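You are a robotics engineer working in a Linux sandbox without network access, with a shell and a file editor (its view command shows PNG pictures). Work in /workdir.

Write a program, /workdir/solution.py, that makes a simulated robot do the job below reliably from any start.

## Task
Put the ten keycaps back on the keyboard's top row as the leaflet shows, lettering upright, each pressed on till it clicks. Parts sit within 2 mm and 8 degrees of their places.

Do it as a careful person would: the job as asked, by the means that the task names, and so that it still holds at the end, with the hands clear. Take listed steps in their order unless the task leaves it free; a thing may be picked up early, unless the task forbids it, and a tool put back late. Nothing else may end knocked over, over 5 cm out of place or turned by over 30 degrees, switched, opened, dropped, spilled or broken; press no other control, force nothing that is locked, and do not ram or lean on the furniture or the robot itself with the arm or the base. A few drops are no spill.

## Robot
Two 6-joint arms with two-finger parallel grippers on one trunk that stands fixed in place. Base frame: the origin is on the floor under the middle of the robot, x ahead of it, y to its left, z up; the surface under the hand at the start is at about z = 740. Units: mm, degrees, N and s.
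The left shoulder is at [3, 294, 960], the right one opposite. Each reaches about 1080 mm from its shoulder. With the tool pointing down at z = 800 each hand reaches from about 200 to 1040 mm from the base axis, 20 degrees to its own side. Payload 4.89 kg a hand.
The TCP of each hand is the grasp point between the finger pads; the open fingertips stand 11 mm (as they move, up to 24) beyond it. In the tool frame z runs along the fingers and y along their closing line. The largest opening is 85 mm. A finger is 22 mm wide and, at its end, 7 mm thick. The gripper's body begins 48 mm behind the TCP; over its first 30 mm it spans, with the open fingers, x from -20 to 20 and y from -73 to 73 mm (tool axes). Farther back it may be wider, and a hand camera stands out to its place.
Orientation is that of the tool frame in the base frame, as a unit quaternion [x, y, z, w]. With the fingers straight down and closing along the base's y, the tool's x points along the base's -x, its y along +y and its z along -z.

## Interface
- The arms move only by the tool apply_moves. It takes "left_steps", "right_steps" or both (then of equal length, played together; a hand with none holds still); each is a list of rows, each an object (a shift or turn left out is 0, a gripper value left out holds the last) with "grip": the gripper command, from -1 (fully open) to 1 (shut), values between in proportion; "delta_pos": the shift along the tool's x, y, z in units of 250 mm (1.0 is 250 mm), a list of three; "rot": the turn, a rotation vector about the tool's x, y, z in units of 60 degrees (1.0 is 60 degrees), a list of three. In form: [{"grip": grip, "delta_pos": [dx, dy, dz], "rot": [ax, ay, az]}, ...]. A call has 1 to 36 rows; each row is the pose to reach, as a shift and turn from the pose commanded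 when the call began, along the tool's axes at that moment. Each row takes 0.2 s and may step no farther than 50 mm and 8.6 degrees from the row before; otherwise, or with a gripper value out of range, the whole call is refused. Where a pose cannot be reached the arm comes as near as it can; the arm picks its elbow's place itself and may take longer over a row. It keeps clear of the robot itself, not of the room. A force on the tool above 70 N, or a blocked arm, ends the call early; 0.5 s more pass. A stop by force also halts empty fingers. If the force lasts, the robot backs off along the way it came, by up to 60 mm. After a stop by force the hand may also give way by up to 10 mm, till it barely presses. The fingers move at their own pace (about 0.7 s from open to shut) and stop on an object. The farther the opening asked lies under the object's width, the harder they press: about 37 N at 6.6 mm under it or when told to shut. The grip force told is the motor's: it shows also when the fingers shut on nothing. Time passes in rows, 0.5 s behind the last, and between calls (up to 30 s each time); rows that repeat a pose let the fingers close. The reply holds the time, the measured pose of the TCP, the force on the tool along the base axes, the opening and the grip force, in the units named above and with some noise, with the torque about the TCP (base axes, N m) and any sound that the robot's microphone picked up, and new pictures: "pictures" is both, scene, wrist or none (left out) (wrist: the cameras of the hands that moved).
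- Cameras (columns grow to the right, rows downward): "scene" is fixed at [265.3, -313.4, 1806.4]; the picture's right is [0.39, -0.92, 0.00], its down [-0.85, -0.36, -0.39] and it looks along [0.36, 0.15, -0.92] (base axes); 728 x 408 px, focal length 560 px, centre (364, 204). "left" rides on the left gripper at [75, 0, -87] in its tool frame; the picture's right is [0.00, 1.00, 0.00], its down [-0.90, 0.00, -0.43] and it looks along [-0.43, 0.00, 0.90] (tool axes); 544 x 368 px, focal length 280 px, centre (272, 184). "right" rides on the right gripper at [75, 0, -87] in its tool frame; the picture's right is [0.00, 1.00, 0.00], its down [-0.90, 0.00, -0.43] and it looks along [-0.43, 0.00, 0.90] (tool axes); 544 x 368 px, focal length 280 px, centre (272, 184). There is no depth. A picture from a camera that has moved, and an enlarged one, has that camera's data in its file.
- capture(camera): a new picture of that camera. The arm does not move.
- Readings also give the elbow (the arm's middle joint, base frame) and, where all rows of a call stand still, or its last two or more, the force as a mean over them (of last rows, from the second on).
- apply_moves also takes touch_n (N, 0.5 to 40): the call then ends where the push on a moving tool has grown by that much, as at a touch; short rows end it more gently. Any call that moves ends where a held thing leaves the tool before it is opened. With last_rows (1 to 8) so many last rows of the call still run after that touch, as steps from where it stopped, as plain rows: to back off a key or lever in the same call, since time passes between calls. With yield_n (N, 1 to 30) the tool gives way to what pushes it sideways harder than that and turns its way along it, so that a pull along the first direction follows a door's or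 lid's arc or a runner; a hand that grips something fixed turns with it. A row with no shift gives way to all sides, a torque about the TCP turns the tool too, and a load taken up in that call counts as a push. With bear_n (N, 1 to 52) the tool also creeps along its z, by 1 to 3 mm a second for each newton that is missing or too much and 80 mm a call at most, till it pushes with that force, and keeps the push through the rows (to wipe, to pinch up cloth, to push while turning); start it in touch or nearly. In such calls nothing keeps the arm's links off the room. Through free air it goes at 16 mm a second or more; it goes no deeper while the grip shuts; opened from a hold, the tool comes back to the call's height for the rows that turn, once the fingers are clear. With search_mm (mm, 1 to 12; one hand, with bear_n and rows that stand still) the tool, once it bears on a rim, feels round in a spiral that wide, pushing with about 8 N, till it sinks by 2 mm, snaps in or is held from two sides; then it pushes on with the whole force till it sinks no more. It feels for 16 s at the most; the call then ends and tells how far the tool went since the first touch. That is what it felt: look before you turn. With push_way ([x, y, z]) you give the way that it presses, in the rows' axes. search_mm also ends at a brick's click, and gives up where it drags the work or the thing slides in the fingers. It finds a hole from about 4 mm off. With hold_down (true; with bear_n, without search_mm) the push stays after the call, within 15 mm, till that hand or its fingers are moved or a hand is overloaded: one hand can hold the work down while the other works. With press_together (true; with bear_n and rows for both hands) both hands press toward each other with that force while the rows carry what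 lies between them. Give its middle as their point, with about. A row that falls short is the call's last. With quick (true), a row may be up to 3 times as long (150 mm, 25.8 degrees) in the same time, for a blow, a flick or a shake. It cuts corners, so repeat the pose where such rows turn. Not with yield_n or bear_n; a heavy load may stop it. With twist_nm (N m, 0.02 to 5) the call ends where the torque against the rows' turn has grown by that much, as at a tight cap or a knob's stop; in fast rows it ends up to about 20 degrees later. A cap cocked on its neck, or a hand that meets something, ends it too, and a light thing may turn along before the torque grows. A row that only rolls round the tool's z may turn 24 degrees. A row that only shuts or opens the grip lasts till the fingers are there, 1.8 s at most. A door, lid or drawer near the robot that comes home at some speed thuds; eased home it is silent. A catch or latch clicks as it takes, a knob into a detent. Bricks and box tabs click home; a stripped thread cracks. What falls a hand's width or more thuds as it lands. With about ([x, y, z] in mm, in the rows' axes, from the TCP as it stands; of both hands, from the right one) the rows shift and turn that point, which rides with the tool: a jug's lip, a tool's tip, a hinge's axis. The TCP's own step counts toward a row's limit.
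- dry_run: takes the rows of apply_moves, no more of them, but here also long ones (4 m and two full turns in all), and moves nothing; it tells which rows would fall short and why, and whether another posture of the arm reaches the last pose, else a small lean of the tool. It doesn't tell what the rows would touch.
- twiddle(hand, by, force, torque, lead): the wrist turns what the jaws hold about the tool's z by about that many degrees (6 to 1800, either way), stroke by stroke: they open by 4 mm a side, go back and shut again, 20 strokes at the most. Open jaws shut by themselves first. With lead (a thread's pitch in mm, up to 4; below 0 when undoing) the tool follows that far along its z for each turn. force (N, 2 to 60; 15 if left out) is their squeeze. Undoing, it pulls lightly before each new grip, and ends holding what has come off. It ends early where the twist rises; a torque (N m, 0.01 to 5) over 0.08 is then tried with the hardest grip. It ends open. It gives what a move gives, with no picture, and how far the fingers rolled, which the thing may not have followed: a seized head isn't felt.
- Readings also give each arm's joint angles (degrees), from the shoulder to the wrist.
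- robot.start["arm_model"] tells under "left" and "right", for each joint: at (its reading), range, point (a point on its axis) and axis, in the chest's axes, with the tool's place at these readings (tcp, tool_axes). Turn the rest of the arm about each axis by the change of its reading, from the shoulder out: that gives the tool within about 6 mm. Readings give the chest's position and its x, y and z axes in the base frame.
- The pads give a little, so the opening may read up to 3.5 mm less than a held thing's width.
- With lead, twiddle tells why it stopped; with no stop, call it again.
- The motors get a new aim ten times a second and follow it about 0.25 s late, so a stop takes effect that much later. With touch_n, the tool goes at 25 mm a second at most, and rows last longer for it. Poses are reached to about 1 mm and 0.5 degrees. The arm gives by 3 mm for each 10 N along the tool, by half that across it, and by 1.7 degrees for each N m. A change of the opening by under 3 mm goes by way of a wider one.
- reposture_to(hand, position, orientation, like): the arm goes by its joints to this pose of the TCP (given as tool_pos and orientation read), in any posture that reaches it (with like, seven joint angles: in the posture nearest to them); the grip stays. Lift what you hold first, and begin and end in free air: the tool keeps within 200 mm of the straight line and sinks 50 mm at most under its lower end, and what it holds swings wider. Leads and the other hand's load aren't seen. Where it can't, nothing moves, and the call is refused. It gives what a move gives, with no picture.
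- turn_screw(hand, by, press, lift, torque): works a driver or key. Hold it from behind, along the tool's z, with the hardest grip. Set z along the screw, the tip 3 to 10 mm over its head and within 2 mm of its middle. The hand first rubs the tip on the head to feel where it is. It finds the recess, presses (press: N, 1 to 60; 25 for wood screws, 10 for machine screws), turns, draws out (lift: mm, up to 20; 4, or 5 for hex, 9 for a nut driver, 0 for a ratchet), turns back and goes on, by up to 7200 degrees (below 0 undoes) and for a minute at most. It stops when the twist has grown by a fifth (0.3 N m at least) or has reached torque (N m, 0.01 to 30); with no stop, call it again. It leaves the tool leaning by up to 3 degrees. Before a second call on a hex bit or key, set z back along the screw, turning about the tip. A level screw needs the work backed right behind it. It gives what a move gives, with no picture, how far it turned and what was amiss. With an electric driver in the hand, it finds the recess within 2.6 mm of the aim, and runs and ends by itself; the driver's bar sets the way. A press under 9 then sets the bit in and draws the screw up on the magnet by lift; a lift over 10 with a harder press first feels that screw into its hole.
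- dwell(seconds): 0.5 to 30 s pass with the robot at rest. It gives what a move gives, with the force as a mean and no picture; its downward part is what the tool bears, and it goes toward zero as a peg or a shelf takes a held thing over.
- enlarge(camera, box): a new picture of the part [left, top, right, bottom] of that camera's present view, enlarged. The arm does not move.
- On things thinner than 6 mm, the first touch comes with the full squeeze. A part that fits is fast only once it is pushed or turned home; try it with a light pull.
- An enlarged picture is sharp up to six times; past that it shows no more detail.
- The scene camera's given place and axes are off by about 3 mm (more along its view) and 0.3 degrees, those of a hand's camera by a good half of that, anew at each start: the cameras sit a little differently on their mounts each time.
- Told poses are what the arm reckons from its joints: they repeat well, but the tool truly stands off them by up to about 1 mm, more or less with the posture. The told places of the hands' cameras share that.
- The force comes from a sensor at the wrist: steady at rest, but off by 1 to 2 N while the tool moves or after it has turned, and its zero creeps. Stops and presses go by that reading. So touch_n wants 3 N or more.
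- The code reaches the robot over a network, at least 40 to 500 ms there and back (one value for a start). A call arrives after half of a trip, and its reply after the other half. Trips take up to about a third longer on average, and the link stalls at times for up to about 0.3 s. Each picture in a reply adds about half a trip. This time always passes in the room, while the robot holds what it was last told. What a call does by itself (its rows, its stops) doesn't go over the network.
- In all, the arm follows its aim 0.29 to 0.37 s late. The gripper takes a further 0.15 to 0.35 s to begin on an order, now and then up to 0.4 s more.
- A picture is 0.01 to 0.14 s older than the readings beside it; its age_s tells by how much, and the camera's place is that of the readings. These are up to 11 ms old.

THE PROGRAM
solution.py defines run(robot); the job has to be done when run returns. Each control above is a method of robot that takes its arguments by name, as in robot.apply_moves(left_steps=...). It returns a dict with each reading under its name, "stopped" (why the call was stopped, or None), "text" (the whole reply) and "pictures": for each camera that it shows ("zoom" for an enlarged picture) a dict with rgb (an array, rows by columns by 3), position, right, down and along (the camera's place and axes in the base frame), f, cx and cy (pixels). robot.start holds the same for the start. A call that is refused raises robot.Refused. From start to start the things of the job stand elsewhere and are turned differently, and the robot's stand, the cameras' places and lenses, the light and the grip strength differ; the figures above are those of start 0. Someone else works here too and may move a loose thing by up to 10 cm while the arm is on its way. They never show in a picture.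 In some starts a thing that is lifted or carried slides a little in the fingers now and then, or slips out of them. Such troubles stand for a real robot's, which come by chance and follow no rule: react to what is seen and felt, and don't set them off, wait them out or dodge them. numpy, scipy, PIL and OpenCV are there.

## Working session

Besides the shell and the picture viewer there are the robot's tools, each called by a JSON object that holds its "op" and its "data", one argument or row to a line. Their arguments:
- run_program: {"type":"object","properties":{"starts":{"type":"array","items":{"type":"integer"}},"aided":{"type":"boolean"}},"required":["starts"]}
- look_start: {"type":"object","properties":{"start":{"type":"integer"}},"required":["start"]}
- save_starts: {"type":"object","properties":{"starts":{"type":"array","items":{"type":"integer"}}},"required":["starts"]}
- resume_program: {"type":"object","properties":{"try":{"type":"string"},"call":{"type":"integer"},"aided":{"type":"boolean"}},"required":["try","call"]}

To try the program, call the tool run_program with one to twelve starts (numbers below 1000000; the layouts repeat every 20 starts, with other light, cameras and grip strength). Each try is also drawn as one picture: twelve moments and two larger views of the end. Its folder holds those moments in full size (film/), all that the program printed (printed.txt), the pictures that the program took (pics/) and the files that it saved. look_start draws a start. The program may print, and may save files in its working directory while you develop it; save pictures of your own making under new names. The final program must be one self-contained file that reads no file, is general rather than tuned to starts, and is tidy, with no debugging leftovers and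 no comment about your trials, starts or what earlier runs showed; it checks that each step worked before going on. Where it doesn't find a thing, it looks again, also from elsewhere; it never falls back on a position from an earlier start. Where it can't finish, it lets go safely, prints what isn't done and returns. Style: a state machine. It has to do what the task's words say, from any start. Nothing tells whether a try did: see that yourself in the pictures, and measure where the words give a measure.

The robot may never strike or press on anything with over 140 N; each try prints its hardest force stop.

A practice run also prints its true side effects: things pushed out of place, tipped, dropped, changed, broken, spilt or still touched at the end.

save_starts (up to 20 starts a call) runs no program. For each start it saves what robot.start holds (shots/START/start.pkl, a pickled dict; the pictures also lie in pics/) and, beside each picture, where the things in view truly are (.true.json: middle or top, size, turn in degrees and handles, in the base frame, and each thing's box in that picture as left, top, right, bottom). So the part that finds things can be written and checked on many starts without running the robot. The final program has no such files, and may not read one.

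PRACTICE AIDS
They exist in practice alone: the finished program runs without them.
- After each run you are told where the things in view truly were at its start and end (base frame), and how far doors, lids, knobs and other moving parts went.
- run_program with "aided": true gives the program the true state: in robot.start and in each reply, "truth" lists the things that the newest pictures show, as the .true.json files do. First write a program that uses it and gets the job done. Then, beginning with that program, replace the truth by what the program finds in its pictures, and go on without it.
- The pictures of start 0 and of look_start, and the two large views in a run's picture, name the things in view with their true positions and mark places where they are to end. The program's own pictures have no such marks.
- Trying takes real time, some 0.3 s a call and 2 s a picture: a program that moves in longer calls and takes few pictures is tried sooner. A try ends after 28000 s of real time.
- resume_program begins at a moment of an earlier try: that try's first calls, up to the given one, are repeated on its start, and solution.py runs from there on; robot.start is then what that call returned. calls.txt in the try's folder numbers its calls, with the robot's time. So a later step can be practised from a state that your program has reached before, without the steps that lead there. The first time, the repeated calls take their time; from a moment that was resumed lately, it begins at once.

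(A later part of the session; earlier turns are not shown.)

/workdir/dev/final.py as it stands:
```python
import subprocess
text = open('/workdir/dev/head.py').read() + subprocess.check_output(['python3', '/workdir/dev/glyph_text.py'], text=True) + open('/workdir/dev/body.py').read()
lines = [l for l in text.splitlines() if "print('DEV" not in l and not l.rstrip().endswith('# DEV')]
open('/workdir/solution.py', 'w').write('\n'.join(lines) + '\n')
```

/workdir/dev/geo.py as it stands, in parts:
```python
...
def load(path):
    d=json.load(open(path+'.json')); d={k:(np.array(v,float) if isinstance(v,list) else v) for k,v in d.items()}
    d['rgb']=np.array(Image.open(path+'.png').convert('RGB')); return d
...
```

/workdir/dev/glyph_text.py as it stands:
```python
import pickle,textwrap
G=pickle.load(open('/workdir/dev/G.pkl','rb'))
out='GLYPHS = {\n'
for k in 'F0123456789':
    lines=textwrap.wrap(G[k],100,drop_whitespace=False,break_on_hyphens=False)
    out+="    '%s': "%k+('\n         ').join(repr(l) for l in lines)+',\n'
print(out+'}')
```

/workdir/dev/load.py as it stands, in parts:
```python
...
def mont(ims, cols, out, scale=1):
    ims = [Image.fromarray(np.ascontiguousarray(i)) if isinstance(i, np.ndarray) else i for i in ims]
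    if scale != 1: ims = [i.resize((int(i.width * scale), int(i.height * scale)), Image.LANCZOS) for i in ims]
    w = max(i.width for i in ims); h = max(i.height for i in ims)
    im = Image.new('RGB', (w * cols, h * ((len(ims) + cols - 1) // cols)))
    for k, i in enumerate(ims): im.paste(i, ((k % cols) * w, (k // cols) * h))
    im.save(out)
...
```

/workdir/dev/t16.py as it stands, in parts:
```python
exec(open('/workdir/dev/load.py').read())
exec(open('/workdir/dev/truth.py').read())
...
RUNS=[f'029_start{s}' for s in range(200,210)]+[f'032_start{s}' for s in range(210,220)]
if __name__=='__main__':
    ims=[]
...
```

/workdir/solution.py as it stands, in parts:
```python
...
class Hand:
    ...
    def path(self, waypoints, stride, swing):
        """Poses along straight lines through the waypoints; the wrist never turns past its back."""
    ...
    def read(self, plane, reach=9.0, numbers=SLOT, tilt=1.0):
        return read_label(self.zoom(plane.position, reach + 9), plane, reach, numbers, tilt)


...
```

```bash
cd /workdir && grep -B7 "INJECT 5" runs/034_start9/dev.txt | cut -c1-230; awk '/INJECT done/{on=1} on' runs/034_start9/dev.txt | grep -v "blob\|held\|neighbour\|pushed\|verify" | cut -c1-150 | awk '/F6 is seated/{on=1} on' | head -42;  grep -B4 "skip lean" runs/034_start14/dev.txt | cut -c1-200
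```

```text
DEV    right 500.3 [431.7 -15.9 766.5] [0.3, 0.5, 0.9] 17.3 stopped in row 21 (right hand): the force on the tool changed by as much as was asked; the commanded pose now lies on the row's line, as far along as the tool got None
DEV   grasps [(90, 0, 0.3), (90, 0, 1.3), (-90, 0, 1.3), (90, 0, 1.9), (-90, 0, 1.9), (0, 0, 2.5)]
DEV   cap (5, array([432.7, -17.9, 749.2]), 89.5, 0.5, 0.998, 18.0, array([-1.4, -1. , -0.8,  0. , -0.5, -0. ]))
DEV   grasps [(90, 0, 0.3), (90, 0, 1.3), (-90, 0, 1.3), (90, 0, 1.9), (-90, 0, 1.9), (0, 0, 2.7)]
DEV   depth 3.1 tip [431.9 -25.8 751.7] -90 30 [0.2, -0.4, 0.0]
DEV   gap 16.7 25.5 [0.2, -0.3, 0.1]
DEV    right 537.0 [ 678.1 -531.5  939.4] [0.1, 0.2, 0.1] 10.8 stopped in row 7 (right hand): the held thing left the tool; the commanded pose is now the measured one thud
INJECT 5 (520, 100) tip [ 680. -544.  899.]
F6 is seated.
DEV CHOOSE 6 left t None call 498
DEV   grasps [(0, 0, 0.0), (0, 0, 1.0), (0, 0, 2.6), (-90, 0, 2.8), (90, 0, 3.8), (-90, 0, 3.8)]
DEV APPROACH 5 right t None call 500
DEV   cap None
DEV CHOOSE 5 right t None call 502
DEV SEARCH 5 right t None call 502
DEV CHOOSE 5 right t None call 507
DEV   grasps [(-81, 30, 3.6), (-81, 30, 5.3), (-81, 30, 7.5), (-90, 30, 10.1), (-90, 30, 12.3), (-81, 0, 67.4)]
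DEV APPROACH 5 right t None call 508
DEV   cap (5, array([ 675. , -537.1,  749.1]), 98.4, 0.6, 0.997, 18.0, array([ 0.4, -1.5,  0.6,  0.3,  0. , -0.2]))
DEV   grasps [(-82, 30, 3.6), (-82, 30, 4.7), (-82, 30, 6.9), (-90, 30, 9.5), (-90, 30, 11.6), (-82, 0, 66.3)]
DEV GRASP 5 right t None call 511
DEV   depth 5.7 tip [ 676.7 -549.5  749. ] -82 30 [-0.2, 0.1, -0.3]
DEV   gap 17.3 30.1 [-0.1, -0.1, -0.2]
DEV SET_DOWN 5 right t 1039.3 call 517
DEV   skim [33, 33, 33, 33, 33, 33, 33, 33, 33, 33, 33, 33, 33, 33, 33, 33, 33, 33, 33, 33, 33, 33, 33, 33, 33, 33, 33, 33, 33, 33, 37, 37, 37, 37, 37
DEV    right 1061.8 [431.1 -16.7 770.1] [0.1, -0.5, 0.4] 17.3 stopped in row 11 (right hand): the force on the tool changed by as much as was asked; t
DEV CHOOSE 5 right t 1065.5 call 526
DEV   grasps [(90, 0, 0.3), (90, 0, 0.9), (90, 0, 1.3), (90, 0, 2.3), (0, 0, 2.5), (-90, 0, 2.9)]
DEV APPROACH 5 right t None call 527
DEV   cap (5, array([431.8, -15.6, 749.7]), 90.6, 0.4, 0.998, 18.0, array([ 0.8, -0.6, -0.3,  0.4, -0. ,  0.7]))
DEV   grasps [(-89, 0, 0.4), (-89, 0, 1.0), (-89, 0, 1.4), (-89, 0, 2.4), (1, 0, 2.5), (91, 0, 3.0)]
DEV GRASP 5 right t None call 531
DEV   depth 7.8 tip [432.1 -20.5 741.9] -89 0 [0.1, -0.6, 0.3]
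DEV   gap 17.3 30.8 [-0.3, -0.6, 0.3]
DEV CARRY 5 right t 1092.4 call 537
DEV   skim [21, 21, 21, 21, 21, 21, 21, 26, 34, 42, 42, 42, 42, 42, 42, 42, 42, 42, 42, 42, 42, 42, 42, 42, 42, 42, 42, 42, 42, 42]
DEV SEAT 5 right t None call 542
DEV    right 1111.4 [632.   -0.2 786.5] [0.7, 0.6, 1.2] 17.3 stopped in row 21 (right hand): the force on the tool changed by as much as was asked; th
DEV VERIFY 5 right t 1115.1 call 548
F5 is seated.
DEV CHOOSE 5 right t None call 549
DEV   grasps [(55, 0, 1.7), (55, 0, 2.3), (55, 0, 2.7), (55, 0, 3.7), (-35, 0, 3.9), (-125, 0, 4.5)]
DEV APPROACH 4 right t None call 550
DEV   cap (4, array([ 696.8, -259.1,  748.1]), 54.6, 0.7, 0.996, 18.0, array([ 1.4,  0.9,  0.1, -0.8, -1. , -0.2]))
DEV   grasps [(55, 0, 1.2), (55, 0, 1.8), (55, 0, 2.2), (55, 0, 3.2), (55, 0, 3.8), (-125, 0, 4.1)]
DEV GRASP 4 right t None call 553
DEV   depth 7.7 tip [ 693.5 -263.3  740.5] 55 0 [0.9, -0.6, -0.5]
DEV   gap 17.3 41.8 [0.5, -0.4, -0.3]
DEV CARRY 4 right t 1134.8 call 559
DEV   skim [22, 22, 22, 22, 22, 22, 22, 22, 22, 22, 22, 27, 35, 43, 43, 43, 43, 43, 43, 43, 43, 43, 43, 43, 43, 43, 43, 43, 43, 43, 43, 43]
DEV   grasps [(90, 0, 0.3), (90, 0, 1.3), (-90, 0, 1.3), (90, 0, 1.9), (-90, 0, 1.9), (0, 0, 2.5)]
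DEV   cap (6, array([482.2, -57.3, 748.9]), -90.0, 0.6, 0.997, 18.0, array([-2.1,  0.3, -1.1, -0.3,  0.5,  0.1]))
DEV   grasps [(-90, 0, 0.5), (-90, 0, 1.5), (90, 0, 1.5), (-90, 0, 2.1), (90, 0, 2.1), (0, 0, 2.8)]
DEV   depth 2.5 tip [482.  -65.1 752. ] -90 30 [0.1, 0.1, 0.4]
INJECT skip lean 6
--
DEV   grasps [(-90, 0, 0.3), (-90, 0, 1.3), (90, 0, 1.3), (-90, 0, 1.9), (90, 0, 1.9), (0, 0, 2.5)]
DEV   cap (5, array([ 469.1, -124.9,  748.7]), -90.1, 0.4, 0.997, 18.0, array([-0.9,  0.2, -1.3,  0. , -0.4, -0.5]))
DEV   grasps [(90, 0, 0.6), (90, 0, 1.6), (-90, 0, 1.6), (90, 0, 2.2), (-90, 0, 2.2), (0, 0, 3.0)]
DEV   depth 2.6 tip [ 469.2 -132.4  751.6] -91 30 [0.3, -0.1, 0.0]
INJECT skip lean 5
```

```bash
cd /workdir && python3 dev/final.py && python3 -m py_compile solution.py && cp solution.py dev/final_v3.py && grep -n "DEV\|dev_" solution.py; awk 'length>120 {print FNR": "length}' solution.py; diff dev/final_v2.py solution.py
```

```text
21a22
> CLEAR_Z = TABLE + 180       # for passing over a mug
40a42
> WRIST = -250 * UP           # in the tool's frame
389a392
>     MUG_HEIGHT = 135.0
399c402
<         # Whatever stands well behind the keyboard is taken to rise as the leaflet does.
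---
>         # What stands well behind the keyboard rises as the leaflet does; the smaller things there, as a mug.
403a407,410
>         behind_trays = (local[..., 1] > 200) & (local[..., 1] < 305)
>         _, things, boxes, _ = cv2.connectedComponentsWithStats(covered * behind_trays)
>         small = (things > 0) & (boxes[things, cv2.CC_STAT_WIDTH] < 250 / self.STEP)
>         self.height = np.maximum(self.height, self.MUG_HEIGHT * cv2.dilate(np.uint8(small), disc(38 / self.STEP)))
410c417
<         return np.uint8((warmth > 0.55 * usual) & (view.rgb[..., 0] > 55))
---
>         return np.uint8((warmth > usual - 0.22) & (view.rgb[..., 0] > 55))
671a679,687
>     def far_back(self, point):
>         """Whether a point lies among the tall things behind the keyboard."""
>         return self.row is not None and self.row.to_inner(point)[1] > 100
> 
>     def overreach(self, point):
>         """How far along the row a point lies beyond where the wrist is safe from a wall at the table's end."""
>         along = self.row.to_inner(point)[0] - KEYBOARD_MIDDLE[0]
>         return along - np.clip(along, -450, 450)
> 
709c725,731
<         self.hand.go(*self.route(self.hand, goal))
---
>         """Takes the empty hand to a goal; among tall things it comes down from above, by feel."""
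>         hand = self.hand
>         if self.far_back(goal.position) and goal.position[2] < CLEAR_Z and not hand.pose.near(goal, 15, 15):
>             hand.go(*self.route(hand, goal.at_height(CLEAR_Z)))
>             hand.go(goal, stride=5.0, touch_n=6)
>         else:
>             hand.go(*self.route(hand, goal))
820c842
<         if self.over_keyboard(deepest, 30):
---
>         if self.over_keyboard(deepest, 30) or self.far_back(deepest) or self.overreach(deepest):
848c870,871
<                         + 4 * sum(alike(pose, missed) for missed in self.misses))
---
>                         + 4 * sum(alike(pose, missed) for missed in self.misses)
>                         + abs(self.overreach(pose.to_outer(WRIST))))
968,969c991,992
<         spots = [(np.clip(along, -330, 330), np.clip(back + 40, -240, 110))]
<         spots += sorted(product((-330, -110, 110, 330), (110, -20, -150, -240)),
---
>         spots = [(np.clip(along, -330, 330), np.clip(back + 40, -240, 200))]
>         spots += sorted([*product((-330, -110, 110, 330), (110, -20, -150, -240)), (-330, 200), (330, 200)],
972c995,996
<             if not self.go_over(self.beside_keyboard(*spot, SURVEY_Z - 30)):
---
>             over_leaflet = max(spot[1] - 110, 0)
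>             if not self.go_over(self.beside_keyboard(*spot, SURVEY_Z - 30 + over_leaflet)):
1001,1002c1025,1027
<             above = at_height(self.plan.pose.position, max(place[2] + 70, WORK_Z))
<             self.travel(Pose(above, downward(self.plan.pose.yaw)))
---
>             beyond = self.overreach(place) * self.row.rotation[:, 0]
>             position, yaw = (place - beyond, 0) if beyond.any() else (self.plan.pose.position, self.plan.pose.yaw)
>             viewpoint = Pose(at_height(position, max(place[2] + 70, WORK_Z)), downward(yaw))
1006c1031
<             self.travel(Pose(at_height(place - rotation @ hand.mount.position, place[2] + 80), rotation))
---
>             viewpoint = Pose(at_height(place - rotation @ hand.mount.position, place[2] + 80), rotation)
1007a1033,1034
>         rise = rise_needed([viewpoint], hand_shape(0, READY, 8), self.ground_heights)[0] + 5
>         self.travel(viewpoint.shifted(max(rise, 0) * UP))
1154a1182,1184
>         elif self.plan:
>             self.misses.append(self.plan.pose)
>             self.attempts[self.number] += 2
```

{"op": "run_program", "data": {
  "starts": [214,300,301,302,303,304,305,306,307,308,309]
}}

```text
start 214: the program ran to its end; ended at 672 s after 418 calls; force stops 0; side effects: none; picture: runs/035_start214/film.png
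truly, at the start (base frame, mm): function one keycap middle [361.0, 38.0, 745.0], turned 77.0 degrees; function two keycap middle [728.0, -75.0, 745.0], turned 51.0 degrees; function three keycap middle [622.0, -500.0, 745.0], turned 100.0 degrees; function four keycap middle [503.0, -190.0, 745.0], turned 77.0 degrees; function five keycap middle [742.0, -238.0, 745.0], turned -16.0 degrees; function six keycap middle [602.0, 315.0, 749.0], turned -70.0 degrees; function seven keycap middle [552.0, 254.0, 749.0], turned 54.0 degrees; function eight keycap middle [392.0, -234.0, 745.0], turned -48.0 degrees; function nine keycap middle [832.0, -320.0, 745.0], turned -130.0 degrees; function ten keycap middle [500.0, -17.0, 745.0], turned 105.0 degrees; black keycap tray middle [623.0, 246.0, 744.0], turned -109.0 degrees; grey keycap tray middle [615.0, -337.0, 744.0], turned -90.0 degrees; metal keyboard middle [630.0, -65.0, 755.0], turned -90.0 degrees; leaflet middle [875.0, 24.0, 873.0], turned -95.0 degrees; latte mug middle [940.0, -475.0, 807.0], turned -60.0 degrees
truly, at the end (base frame, mm): function one keycap middle [682.0, 30.0, 765.0], turned -90.0 degrees; function two keycap middle [682.0, 11.0, 765.0], turned -90.0 degrees; function three keycap middle [682.0, -8.0, 765.0], turned -90.0 degrees; function four keycap middle [682.0, -27.0, 765.0], turned -90.0 degrees; function five keycap middle [682.0, -56.0, 765.0], turned -90.0 degrees; function six keycap middle [682.0, -75.0, 765.0], turned -90.0 degrees; function seven keycap middle [682.0, -94.0, 765.0], turned -90.0 degrees; function ten keycap middle [682.0, -160.0, 765.0], turned -90.0 degrees; grey keycap tray middle [615.0, -337.0, 744.0], turned -90.0 degrees; black keycap tray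 middle [623.0, 246.0, 744.0], turned -109.0 degrees; metal keyboard middle [629.0, -65.0, 755.0], turned -90.0 degrees
F10 is seated.
F9 is seated.
F8 is seated.
CARRY was interrupted: stopped in row 8 (right hand): the held thing left the tool; the commanded pose is now the measured one
F7 has slipped out of the fingers.
F7 is seated.
F6 is seated.
F5 is seated.
F4 is seated.
CARRY was interrupted: stopped in row 19 (right hand): the held thing left the tool; the commanded pose is now the measured one
F3 has slipped out of the fingers.
F3 is seated.
F2 is seated.
F1 is seated.
All ten keycaps are seated.

start 300: the program ran to its end; ended at 697 s after 437 calls; force stops 0; side effects: none; picture: runs/035_start300/film.png
truly, at the start (base frame, mm): function one keycap middle [559.0, -124.0, 745.0], turned -163.0 degrees; function two keycap middle [487.0, -397.0, 745.0], turned 40.0 degrees; function three keycap middle [797.0, -360.0, 745.0], turned 147.0 degrees; function four keycap middle [800.0, -11.0, 745.0], turned -79.0 degrees; function five keycap middle [785.0, -319.0, 745.0], turned -109.0 degrees; function six keycap middle [872.0, 211.0, 745.0], turned 179.0 degrees; function seven keycap middle [709.0, 96.0, 745.0], turned -162.0 degrees; function eight keycap middle [657.0, -546.0, 745.0], turned -176.0 degrees; function nine keycap middle [858.0, -461.0, 745.0], turned 29.0 degrees; function ten keycap middle [821.0, 123.0, 745.0], turned 125.0 degrees; metal keyboard middle [680.0, -115.0, 755.0], turned -90.0 degrees; black keycap tray middle [635.0, 199.0, 744.0], turned -91.0 degrees; grey keycap tray middle [665.0, -387.0, 744.0], turned -90.0 degrees; leaflet middle [931.0, -130.0, 873.0], turned -90.0 degrees
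truly, at the end (base frame, mm): function one keycap middle [732.0, -19.0, 765.0], turned -90.0 degrees; function two keycap middle [732.0, -38.0, 765.0], turned -90.0 degrees; function three keycap middle [732.0, -58.0, 765.0], turned -90.0 degrees; function four keycap middle [732.0, -77.0, 765.0], turned -90.0 degrees; function five keycap middle [732.0, -105.0, 765.0], turned -90.0 degrees; function six keycap middle [732.0, -124.0, 765.0], turned -90.0 degrees; function seven keycap middle [732.0, -143.0, 765.0], turned -90.0 degrees; function eight keycap middle [732.0, -162.0, 765.0], turned -90.0 degrees; function nine keycap middle [732.0, -191.0, 765.0], turned -90.0 degrees; function ten keycap middle [733.0, -210.0, 765.0], turned -90.0 degrees; grey keycap tray middle [665.0, -387.0, 744.0], turned -90.0 degrees; black keycap tray middle [635.0, 199.0, 744.0], turned -91.0 degrees; metal keyboard middle [679.0, -115.0, 755.0], turned -90.0 degrees
F10 is seated.
F9 is seated.
F8 is seated.
F7 is seated.
F6 is seated.
F5 is seated.
CARRY was interrupted: stopped in row 7 (right hand): the held thing left the tool; the commanded pose is now the measured one
F4 has slipped out of the fingers.
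F4 is seated.
F3 is seated.
F2 is seated.
F1 is seated.
All ten keycaps are seated.

start 301: the program ran to its end; ended at 548 s after 362 calls; force stops 0; side effects: none; picture: runs/035_start301/film.png
truly, at the start (base frame, mm): function one keycap middle [398.0, 45.0, 745.0], turned 32.0 degrees; function two keycap middle [469.0, 6.0, 745.0], turned -45.0 degrees; function three keycap middle [367.0, 3.0, 745.0], turned -3.0 degrees; function four keycap middle [697.0, -25.0, 745.0], turned 74.0 degrees; function five keycap middle [681.0, -254.0, 745.0], turned -34.0 degrees; function six keycap middle [509.0, 414.0, 749.0], turned -116.0 degrees; function seven keycap middle [477.0, 156.0, 745.0], turned 7.0 degrees; function eight keycap middle [601.0, -209.0, 749.0], turned -115.0 degrees; function nine keycap middle [698.0, 77.0, 745.0], turned 152.0 degrees; function ten keycap middle [742.0, 272.0, 745.0], turned -80.0 degrees; grey keycap tray middle [542.0, -237.0, 744.0], turned -99.0 degrees; metal keyboard middle [580.0, 35.0, 755.0], turned -90.0 degrees; black keycap tray middle [574.0, 356.0, 744.0], turned -86.0 degrees
truly, at the end (base frame, mm): function one keycap middle [633.0, 130.0, 765.0], turned -90.0 degrees; function two keycap middle [633.0, 111.0, 765.0], turned -91.0 degrees; function three keycap middle [633.0, 92.0, 765.0], turned -91.0 degrees; function four keycap middle [633.0, 73.0, 765.0], turned -91.0 degrees; function five keycap middle [633.0, 44.0, 765.0], turned -91.0 degrees; function six keycap middle [633.0, 25.0, 765.0], turned -90.0 degrees; function seven keycap middle [633.0, 6.0, 765.0], turned -90.0 degrees; function eight keycap middle [632.0, -13.0, 765.0], turned -91.0 degrees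; function nine keycap middle [632.0, -42.0, 765.0], turned -90.0 degrees; function ten keycap middle [632.0, -61.0, 765.0], turned -90.0 degrees; black keycap tray middle [574.0, 356.0, 744.0], turned -86.0 degrees; grey keycap tray middle [542.0, -237.0, 744.0], turned -99.0 degrees
F10 is seated.
F9 is seated.
F8 is seated.
F7 is seated.
F6 is seated.
F5 is seated.
F4 is seated.
F3 is seated.
F2 is seated.
F1 is seated.
All ten keycaps are seated.

start 302: the program ran to its end; ended at 636 s after 372 calls; force stops 0; side effects: none; picture: runs/035_start302/film.png
truly, at the start (base frame, mm): function one keycap middle [482.0, -35.0, 745.0], turned 171.0 degrees; function two keycap middle [779.0, -436.0, 745.0], turned 84.0 degrees; function three keycap middle [538.0, -379.0, 749.0], turned 55.0 degrees; function four keycap middle [738.0, -203.0, 745.0], turned 99.0 degrees; function five keycap middle [836.0, -356.0, 745.0], turned 67.0 degrees; function six keycap middle [409.0, -40.0, 745.0], turned -177.0 degrees; function seven keycap middle [737.0, -40.0, 745.0], turned -62.0 degrees; function eight keycap middle [730.0, -328.0, 745.0], turned -53.0 degrees; function nine keycap middle [746.0, -103.0, 745.0], turned 34.0 degrees; function ten keycap middle [849.0, 192.0, 745.0], turned 157.0 degrees; black keycap tray middle [615.0, 157.0, 744.0], turned -90.0 degrees; metal keyboard middle [630.0, -115.0, 755.0], turned -90.0 degrees; leaflet middle [886.0, -95.0, 873.0], turned -91.0 degrees; grey keycap tray middle [584.0, -393.0, 744.0], turned -99.0 degrees
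truly, at the end (base frame, mm): function one keycap middle [682.0, -20.0, 765.0], turned -90.0 degrees; function two keycap middle [682.0, -39.0, 765.0], turned -89.0 degrees; function three keycap middle [682.0, -58.0, 765.0], turned -90.0 degrees; function four keycap middle [682.0, -77.0, 765.0], turned -90.0 degrees; function five keycap middle [682.0, -105.0, 765.0], turned -90.0 degrees; function six keycap middle [682.0, -124.0, 765.0], turned -90.0 degrees; function ten keycap middle [682.0, -210.0, 765.0], turned -90.0 degrees; grey keycap tray middle [584.0, -393.0, 744.0], turned -99.0 degrees; metal keyboard middle [629.0, -115.0, 755.0], turned -90.0 degrees; black keycap tray middle [615.0, 157.0, 744.0], turned -90.0 degrees
F10 is seated.
F9 is seated.
F8 is seated.
F7 is seated.
F6 is seated.
F5 is seated.
F4 is seated.
F3 is seated.
F2 is seated.
F1 is seated.
All ten keycaps are seated.

start 303: the program ran to its end; ended at 589 s after 391 calls; force stops 0; side effects: none; picture: runs/035_start303/film.png
truly, at the start (base frame, mm): function one keycap middle [524.0, 296.0, 749.0], turned 109.0 degrees; function two keycap middle [516.0, 102.0, 745.0], turned 78.0 degrees; function three keycap middle [758.0, -328.0, 745.0], turned 178.0 degrees; function four keycap middle [482.0, -317.0, 745.0], turned -37.0 degrees; function five keycap middle [781.0, -275.0, 745.0], turned 18.0 degrees; function six keycap middle [688.0, 118.0, 745.0], turned 87.0 degrees; function seven keycap middle [452.0, 204.0, 749.0], turned 27.0 degrees; function eight keycap middle [523.0, -140.0, 745.0], turned -64.0 degrees; function nine keycap middle [419.0, -114.0, 745.0], turned -165.0 degrees; function ten keycap middle [504.0, -18.0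, 745.0], turned 120.0 degrees; grey keycap tray middle [615.0, -337.0, 744.0], turned -90.0 degrees; metal keyboard middle [630.0, -65.0, 755.0], turned -90.0 degrees; black keycap tray middle [533.0, 239.0, 744.0], turned -109.0 degrees
truly, at the end (base frame, mm): function one keycap middle [682.0, 30.0, 765.0], turned -89.0 degrees; function two keycap middle [682.0, 11.0, 765.0], turned -90.0 degrees; function three keycap middle [682.0, -8.0, 765.0], turned -90.0 degrees; function four keycap middle [682.0, -27.0, 765.0], turned -90.0 degrees; function five keycap middle [682.0, -56.0, 765.0], turned -90.0 degrees; function six keycap middle [682.0, -75.0, 765.0], turned -90.0 degrees; function seven keycap middle [682.0, -94.0, 765.0], turned -90.0 degrees; function eight keycap middle [682.0, -113.0, 765.0], turned -90.0 degrees; function nine keycap middle [682.0, -141.0, 765.0], turned -90.0 degrees; function ten keycap middle [682.0, -160.0, 765.0], turned -90.0 degrees; black keycap tray middle [533.0, 239.0, 744.0], turned -109.0 degrees; grey keycap tray middle [615.0, -337.0, 744.0], turned -90.0 degrees; metal keyboard middle [629.0, -65.0, 755.0], turned -90.0 degrees
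F10 is seated.
F9 is seated.
F8 is seated.
F7 is seated.
F6 is seated.
F5 is seated.
F4 is seated.
F3 is seated.
F2 is seated.
F1 is seated.
F2 is seated.
All ten keycaps are seated.

start 304: the program ran to its end; ended at 525 s after 344 calls; force stops 0; side effects: none; picture: runs/035_start304/film.png
truly, at the start (base frame, mm): function one keycap middle [457.0, 54.0, 745.0], turned 79.0 degrees; function two keycap middle [735.0, -133.0, 745.0], turned 22.0 degrees; function three keycap middle [487.0, -114.0, 745.0], turned 44.0 degrees; function four keycap middle [504.0, -70.0, 745.0], turned 124.0 degrees; function five keycap middle [761.0, 71.0, 745.0], turned -155.0 degrees; function six keycap middle [663.0, 259.0, 749.0], turned -81.0 degrees; function seven keycap middle [480.0, 142.0, 745.0], turned 52.0 degrees; function eight keycap middle [357.0, -100.0, 745.0], turned 3.0 degrees; function nine keycap middle [683.0, -329.0, 749.0], turned 108.0 degrees; function ten keycap middle [829.0, 264.0, 745.0], turned 101.0 degrees; black keycap tray middle [598.0, 283.0, 744.0], turned -71.0 degrees; grey keycap tray middle [633.0, -325.0, 744.0], turned -86.0 degrees; metal keyboard middle [630.0, -15.0, 755.0], turned -90.0 degrees; calculator middle [920.0, 405.0, 750.0], turned -78.0 degrees; leaflet middle [906.0, -49.0, 873.0], turned -90.0 degrees
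truly, at the end (base frame, mm): function one keycap middle [681.0, 81.0, 765.0], turned -90.0 degrees; function two keycap middle [681.0, 62.0, 765.0], turned -90.0 degrees; function three keycap middle [682.0, 42.0, 765.0], turned -90.0 degrees; function four keycap middle [682.0, 23.0, 765.0], turned -90.0 degrees; function five keycap middle [682.0, -5.0, 765.0], turned -89.0 degrees; function six keycap middle [682.0, -24.0, 765.0], turned -89.0 degrees; function seven keycap middle [682.0, -43.0, 765.0], turned -90.0 degrees; function eight keycap middle [682.0, -62.0, 765.0], turned -90.0 degrees; function nine keycap middle [682.0, -91.0, 765.0], turned -90.0 degrees; function ten keycap middle [682.0, -110.0, 765.0], turned -90.0 degrees; black keycap tray middle [598.0, 283.0, 744.0], turned -71.0 degrees; grey keycap tray middle [633.0, -325.0, 744.0], turned -86.0 degrees
F10 is seated.
F9 is seated.
F8 is seated.
F7 is seated.
F6 is seated.
F5 is seated.
F4 is seated.
F3 is seated.
F2 is seated.
F1 is seated.
All ten keycaps are seated.

start 305: the program ran to its end; ended at 665 s after 374 calls; force stops 0; side effects: none; picture: runs/035_start305/film.png
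truly, at the start (base frame, mm): function one keycap middle [436.0, 167.0, 745.0], turned -70.0 degrees; function two keycap middle [495.0, -472.0, 745.0], turned -9.0 degrees; function three keycap middle [786.0, -105.0, 745.0], turned -107.0 degrees; function four keycap middle [743.0, -353.0, 745.0], turned 85.0 degrees; function five keycap middle [571.0, -507.0, 745.0], turned -169.0 degrees; function six keycap middle [661.0, 204.0, 749.0], turned -14.0 degrees; function seven keycap middle [624.0, 232.0, 749.0], turned -121.0 degrees; function eight keycap middle [385.0, -189.0, 745.0], turned -2.0 degrees; function nine keycap middle [633.0, -454.0, 745.0], turned 10.0 degrees; function ten keycap middle [728.0, 190.0, 749.0], turned 88.0 degrees; black keycap tray middle [666.0, 241.0, 744.0], turned -73.0 degrees; grey keycap tray middle [615.0, -337.0, 744.0], turned -90.0 degrees; metal keyboard middle [630.0, -65.0, 755.0], turned -90.0 degrees; leaflet middle [923.0, -105.0, 873.0], turned -91.0 degrees; latte mug middle [940.0, -475.0, 807.0], turned -60.0 degrees; calculator middle [920.0, 355.0, 750.0], turned -78.0 degrees
truly, at the end (base frame, mm): function one keycap middle [682.0, 30.0, 765.0], turned -90.0 degrees; function two keycap middle [682.0, 11.0, 765.0], turned -90.0 degrees; function three keycap middle [682.0, -8.0, 765.0], turned -90.0 degrees; function four keycap middle [682.0, -27.0, 765.0], turned -90.0 degrees; function five keycap middle [682.0, -56.0, 765.0], turned -90.0 degrees; function six keycap middle [682.0, -75.0, 765.0], turned -90.0 degrees; function seven keycap middle [682.0, -94.0, 765.0], turned -90.0 degrees; function ten keycap middle [682.0, -160.0, 765.0], turned -90.0 degrees; grey keycap tray middle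 [615.0, -337.0, 744.0], turned -90.0 degrees; black keycap tray middle [666.0, 241.0, 744.0], turned -73.0 degrees; metal keyboard middle [629.0, -65.0, 755.0], turned -90.0 degrees
F10 is seated.
F9 is seated.
F8 is seated.
F7 is seated.
F6 is seated.
F5 is seated.
F4 is seated.
F3 is seated.
F2 is seated.
F1 is seated.
All ten keycaps are seated.

start 306: the program ran to its end; ended at 593 s after 358 calls; force stops 0; side effects: none; picture: runs/035_start306/film.png
truly, at the start (base frame, mm): function one keycap middle [452.0, 63.0, 745.0], turned -27.0 degrees; function two keycap middle [742.0, -149.0, 745.0], turned -38.0 degrees; function three keycap middle [746.0, -298.0, 745.0], turned 127.0 degrees; function four keycap middle [518.0, -59.0, 745.0], turned -174.0 degrees; function five keycap middle [411.0, -147.0, 745.0], turned 145.0 degrees; function six keycap middle [550.0, 437.0, 745.0], turned 79.0 degrees; function seven keycap middle [673.0, 460.0, 745.0], turned -129.0 degrees; function eight keycap middle [739.0, -193.0, 745.0], turned 27.0 degrees; function nine keycap middle [698.0, -145.0, 745.0], turned -21.0 degrees; function ten keycap middle [764.0, 190.0, 745.0], turned -174.0 degrees; metal keyboard middle [630.0, 35.0, 755.0], turned -90.0 degrees; black keycap tray middle [615.0, 307.0, 744.0], turned -90.0 degrees; grey keycap tray middle [601.0, -238.0, 744.0], turned -89.0 degrees
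truly, at the end (base frame, mm): function one keycap middle [682.0, 130.0, 765.0], turned -90.0 degrees; function two keycap middle [682.0, 111.0, 765.0], turned -90.0 degrees; function three keycap middle [682.0, 92.0, 765.0], turned -90.0 degrees; function four keycap middle [682.0, 73.0, 765.0], turned -90.0 degrees; function five keycap middle [683.0, 45.0, 765.0], turned -90.0 degrees; function six keycap middle [683.0, 26.0, 765.0], turned -90.0 degrees; function seven keycap middle [683.0, 7.0, 765.0], turned -90.0 degrees; function eight keycap middle [683.0, -12.0, 765.0], turned -91.0 degrees; function nine keycap middle [683.0, -41.0, 765.0], turned -91.0 degrees; function ten keycap middle [683.0, -60.0, 765.0], turned -89.0 degrees; grey keycap tray middle [601.0, -238.0, 744.0], turned -89.0 degrees; black keycap tray middle [615.0, 307.0, 744.0], turned -90.0 degrees
F10 is seated.
F9 is seated.
F8 is seated.
F7 is seated.
F6 is seated.
F5 is seated.
F4 is seated.
F3 is seated.
F2 is seated.
F1 is seated.
All ten keycaps are seated.

start 307: the program ran to its end; ended at 645 s after 362 calls; force stops 0; side effects: none; picture: runs/035_start307/film.png
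truly, at the start (base frame, mm): function one keycap middle [711.0, 282.0, 749.0], turned -116.0 degrees; function two keycap middle [734.0, -45.0, 745.0], turned 82.0 degrees; function three keycap middle [807.0, -413.0, 745.0], turned -67.0 degrees; function four keycap middle [413.0, -179.0, 745.0], turned 3.0 degrees; function five keycap middle [546.0, -405.0, 749.0], turned -50.0 degrees; function six keycap middle [746.0, 222.0, 749.0], turned -6.0 degrees; function seven keycap middle [790.0, 108.0, 745.0], turned 122.0 degrees; function eight keycap middle [519.0, -171.0, 745.0], turned 12.0 degrees; function nine keycap middle [436.0, 22.0, 745.0], turned 38.0 degrees; function ten keycap middle [498.0, -112.0, 745.0], turned 62.0 degrees; black keycap tray middle [695.0, 236.0, 744.0], turned -99.0 degrees; grey keycap tray middle [522.0, -357.0, 744.0], turned -78.0 degrees; metal keyboard middle [630.0, -65.0, 755.0], turned -90.0 degrees; leaflet middle [894.0, -164.0, 873.0], turned -88.0 degrees; calculator middle [920.0, 355.0, 750.0], turned -78.0 degrees; latte mug middle [940.0, -475.0, 807.0], turned -60.0 degrees
truly, at the end (base frame, mm): function one keycap middle [683.0, 30.0, 765.0], turned -90.0 degrees; function two keycap middle [683.0, 11.0, 765.0], turned -90.0 degrees; function three keycap middle [683.0, -8.0, 765.0], turned -90.0 degrees; function four keycap middle [683.0, -27.0, 765.0], turned -90.0 degrees; function five keycap middle [683.0, -55.0, 765.0], turned -90.0 degrees; function six keycap middle [683.0, -74.0, 765.0], turned -90.0 degrees; function seven keycap middle [683.0, -93.0, 765.0], turned -91.0 degrees; function eight keycap middle [683.0, -112.0, 765.0], turned -90.0 degrees; function nine keycap middle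 [683.0, -141.0, 765.0], turned -90.0 degrees; function ten keycap middle [683.0, -160.0, 765.0], turned -90.0 degrees; grey keycap tray middle [522.0, -357.0, 744.0], turned -78.0 degrees; black keycap tray middle [695.0, 236.0, 744.0], turned -99.0 degrees; metal keyboard middle [630.0, -65.0, 755.0], turned -90.0 degrees
F10 is seated.
F9 is seated.
F8 is seated.
F7 is seated.
F6 is seated.
F5 is seated.
F4 is seated.
F3 is seated.
F2 is seated.
F1 is seated.
All ten keycaps are seated.

start 308: the program ran to its end; ended at 633 s after 357 calls; force stops 0; side effects: none; picture: runs/035_start308/film.png
truly, at the start (base frame, mm): function one keycap middle [862.0, 171.0, 745.0], turned -107.0 degrees; function two keycap middle [875.0, -257.0, 745.0], turned 65.0 degrees; function three keycap middle [835.0, -50.0, 745.0], turned 35.0 degrees; function four keycap middle [702.0, -284.0, 749.0], turned 144.0 degrees; function five keycap middle [742.0, -369.0, 745.0], turned 134.0 degrees; function six keycap middle [774.0, 392.0, 745.0], turned 102.0 degrees; function seven keycap middle [817.0, 242.0, 745.0], turned 20.0 degrees; function eight keycap middle [859.0, -160.0, 745.0], turned -54.0 degrees; function nine keycap middle [583.0, 76.0, 745.0], turned -75.0 degrees; function ten keycap middle [583.0, 248.0, 749.0], turned -120.0 degrees; black keycap tray middle [635.0, 306.0, 744.0], turned -97.0 degrees; grey keycap tray middle [701.0, -226.0, 744.0], turned -95.0 degrees; metal keyboard middle [730.0, 35.0, 755.0], turned -90.0 degrees
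truly, at the end (base frame, mm): function one keycap middle [780.0, 131.0, 765.0], turned -89.0 degrees; function two keycap middle [780.0, 111.0, 765.0], turned -90.0 degrees; function three keycap middle [781.0, 92.0, 765.0], turned -90.0 degrees; function four keycap middle [781.0, 73.0, 765.0], turned -89.0 degrees; function five keycap middle [781.0, 45.0, 765.0], turned -90.0 degrees; function six keycap middle [781.0, 26.0, 765.0], turned -90.0 degrees; function seven keycap middle [781.0, 7.0, 765.0], turned -89.0 degrees; function eight keycap middle [781.0, -12.0, 765.0], turned -90.0 degrees; function nine keycap middle [781.0, -41.0, 765.0], turned -89.0 degrees; function ten keycap middle [781.0, -60.0, 765.0], turned -89.0 degrees; black keycap tray middle [635.0, 306.0, 744.0], turned -97.0 degrees; grey keycap tray middle [701.0, -226.0, 744.0], turned -95.0 degrees
F10 is seated.
F9 is seated.
F8 is seated.
F7 is seated.
F6 is seated.
F5 is seated.
F4 is seated.
F3 is seated.
F2 is seated.
F1 is seated.
All ten keycaps are seated.

start 309: the program ran to its end; ended at 510 s after 341 calls; force stops 0; side effects: none; picture: runs/035_start309/film.png
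truly, at the start (base frame, mm): function one keycap middle [591.0, 396.0, 745.0], turned 40.0 degrees; function two keycap middle [719.0, -8.0, 745.0], turned 35.0 degrees; function three keycap middle [418.0, -138.0, 745.0], turned 62.0 degrees; function four keycap middle [697.0, -259.0, 745.0], turned 55.0 degrees; function five keycap middle [408.0, -289.0, 745.0], turned 14.0 degrees; function six keycap middle [677.0, 102.0, 745.0], turned -148.0 degrees; function seven keycap middle [577.0, 305.0, 749.0], turned 9.0 degrees; function eight keycap middle [430.0, 42.0, 745.0], turned -41.0 degrees; function nine keycap middle [711.0, -63.0, 745.0], turned 124.0 degrees; function ten keycap middle [400.0, -13.0, 745.0], turned 16.0 degrees; black keycap tray middle [565.0, 257.0, 744.0], turned -90.0 degrees; grey keycap tray middle [565.0, -287.0, 744.0], turned -90.0 degrees; calculator middle [870.0, 405.0, 750.0], turned -78.0 degrees; latte mug middle [890.0, -425.0, 807.0], turned -60.0 degrees; leaflet middle [861.0, -56.0, 873.0], turned -92.0 degrees; metal keyboard middle [580.0, -15.0, 755.0], turned -90.0 degrees
truly, at the end (base frame, mm): function one keycap middle [633.0, 80.0, 765.0], turned -90.0 degrees; function two keycap middle [633.0, 61.0, 765.0], turned -90.0 degrees; function three keycap middle [633.0, 42.0, 765.0], turned -90.0 degrees; function four keycap middle [633.0, 23.0, 765.0], turned -90.0 degrees; function five keycap middle [633.0, -6.0, 765.0], turned -90.0 degrees; function six keycap middle [633.0, -25.0, 765.0], turned -90.0 degrees; function seven keycap middle [633.0, -44.0, 765.0], turned -90.0 degrees; function eight keycap middle [632.0, -63.0, 765.0], turned -90.0 degrees; function nine keycap middle [632.0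, -91.0, 765.0], turned -90.0 degrees; function ten keycap middle [632.0, -110.0, 765.0], turned -90.0 degrees; grey keycap tray middle [565.0, -287.0, 744.0], turned -90.0 degrees; black keycap tray middle [565.0, 257.0, 744.0], turned -90.0 degrees; metal keyboard middle [580.0, -15.0, 755.0], turned -90.0 degrees
F10 is seated.
F9 is seated.
F8 is seated.
F7 is seated.
F6 is seated.
F5 is seated.
F4 is seated.
F3 is seated.
F2 is seated.
F1 is seated.
All ten keycaps are seated.
```

```bash
cd /workdir && cmp solution.py dev/final_v3.py && cat > dev/t19.py <<'EOF'
import sys
exec(open('/workdir/dev/load.py').read())
def zooms(run, last):
    fs=sorted(glob.glob(f'/workdir/runs/{run}/pics/*zoom*.png'))[-last:]
    out=[]
    for f in fs:
        im=np.array(Image.open(f).convert('RGB').resize((270,183)))
        cv2.putText(im,run[-3:]+' '+os.path.basename(f)[:3],(3,12),0,0.45,(255,255,0),1); out.append(im)
    return out
if __name__=='__main__':
    ims=[]
    for a in sys.argv[2:]:
        run,n=a.split(':'); ims+=zooms(run,int(n))
    mont(ims,6,sys.argv[1])
EOF
python3 dev/t19.py v/a.png 035_start214:12 035_start302:12 035_start305:12; python3 dev/t19.py v/b.png 035_start303:36; tail -62 runs/035_start303/calls.txt | tr '\n' ';'
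```

```text
330 515.1 s apply_moves;331 517.4 s apply_moves;332 517.6 s enlarge;333 517.9 s enlarge;334 519.4 s apply_moves;335 519.5 s enlarge;336 520.9 s apply_moves;337 525.1 s apply_moves;338 527.0 s apply_moves;339 528.7 s apply_moves;340 528.8 s enlarge;341 529.1 s dry_run;342 533.7 s apply_moves;343 533.8 s enlarge;344 534.0 s enlarge;345 534.4 s enlarge;346 534.7 s enlarge;347 538.6 s apply_moves;348 538.7 s dry_run;349 541.9 s apply_moves;350 542.0 s enlarge;351 542.3 s enlarge;352 542.6 s enlarge;353 543.0 s enlarge;354 543.3 s dry_run;355 545.5 s apply_moves;356 545.6 s enlarge;357 545.9 s enlarge;358 546.1 s enlarge;359 546.5 s enlarge;360 550.1 s apply_moves;361 550.3 s dry_run;362 554.1 s apply_moves;363 555.3 s apply_moves;364 555.4 s enlarge;365 559.9 s apply_moves;366 561.5 s apply_moves;367 563.2 s apply_moves;368 566.9 s apply_moves;369 568.5 s apply_moves;370 570.0 s apply_moves;371 570.1 s enlarge;372 570.4 s dry_run;373 572.4 s apply_moves;374 572.5 s enlarge;375 572.8 s enlarge;376 573.0 s enlarge;377 573.3 s enlarge;378 577.5 s apply_moves;379 577.6 s dry_run;380 580.8 s apply_moves;381 580.9 s enlarge;382 581.3 s enlarge;383 581.5 s enlarge;384 581.9 s enlarge;385 582.1 s dry_run;386 584.3 s apply_moves;387 584.4 s enlarge;388 584.7 s enlarge;389 585.0 s enlarge;390 585.4 s enlarge;391 588.8 s apply_moves;
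```

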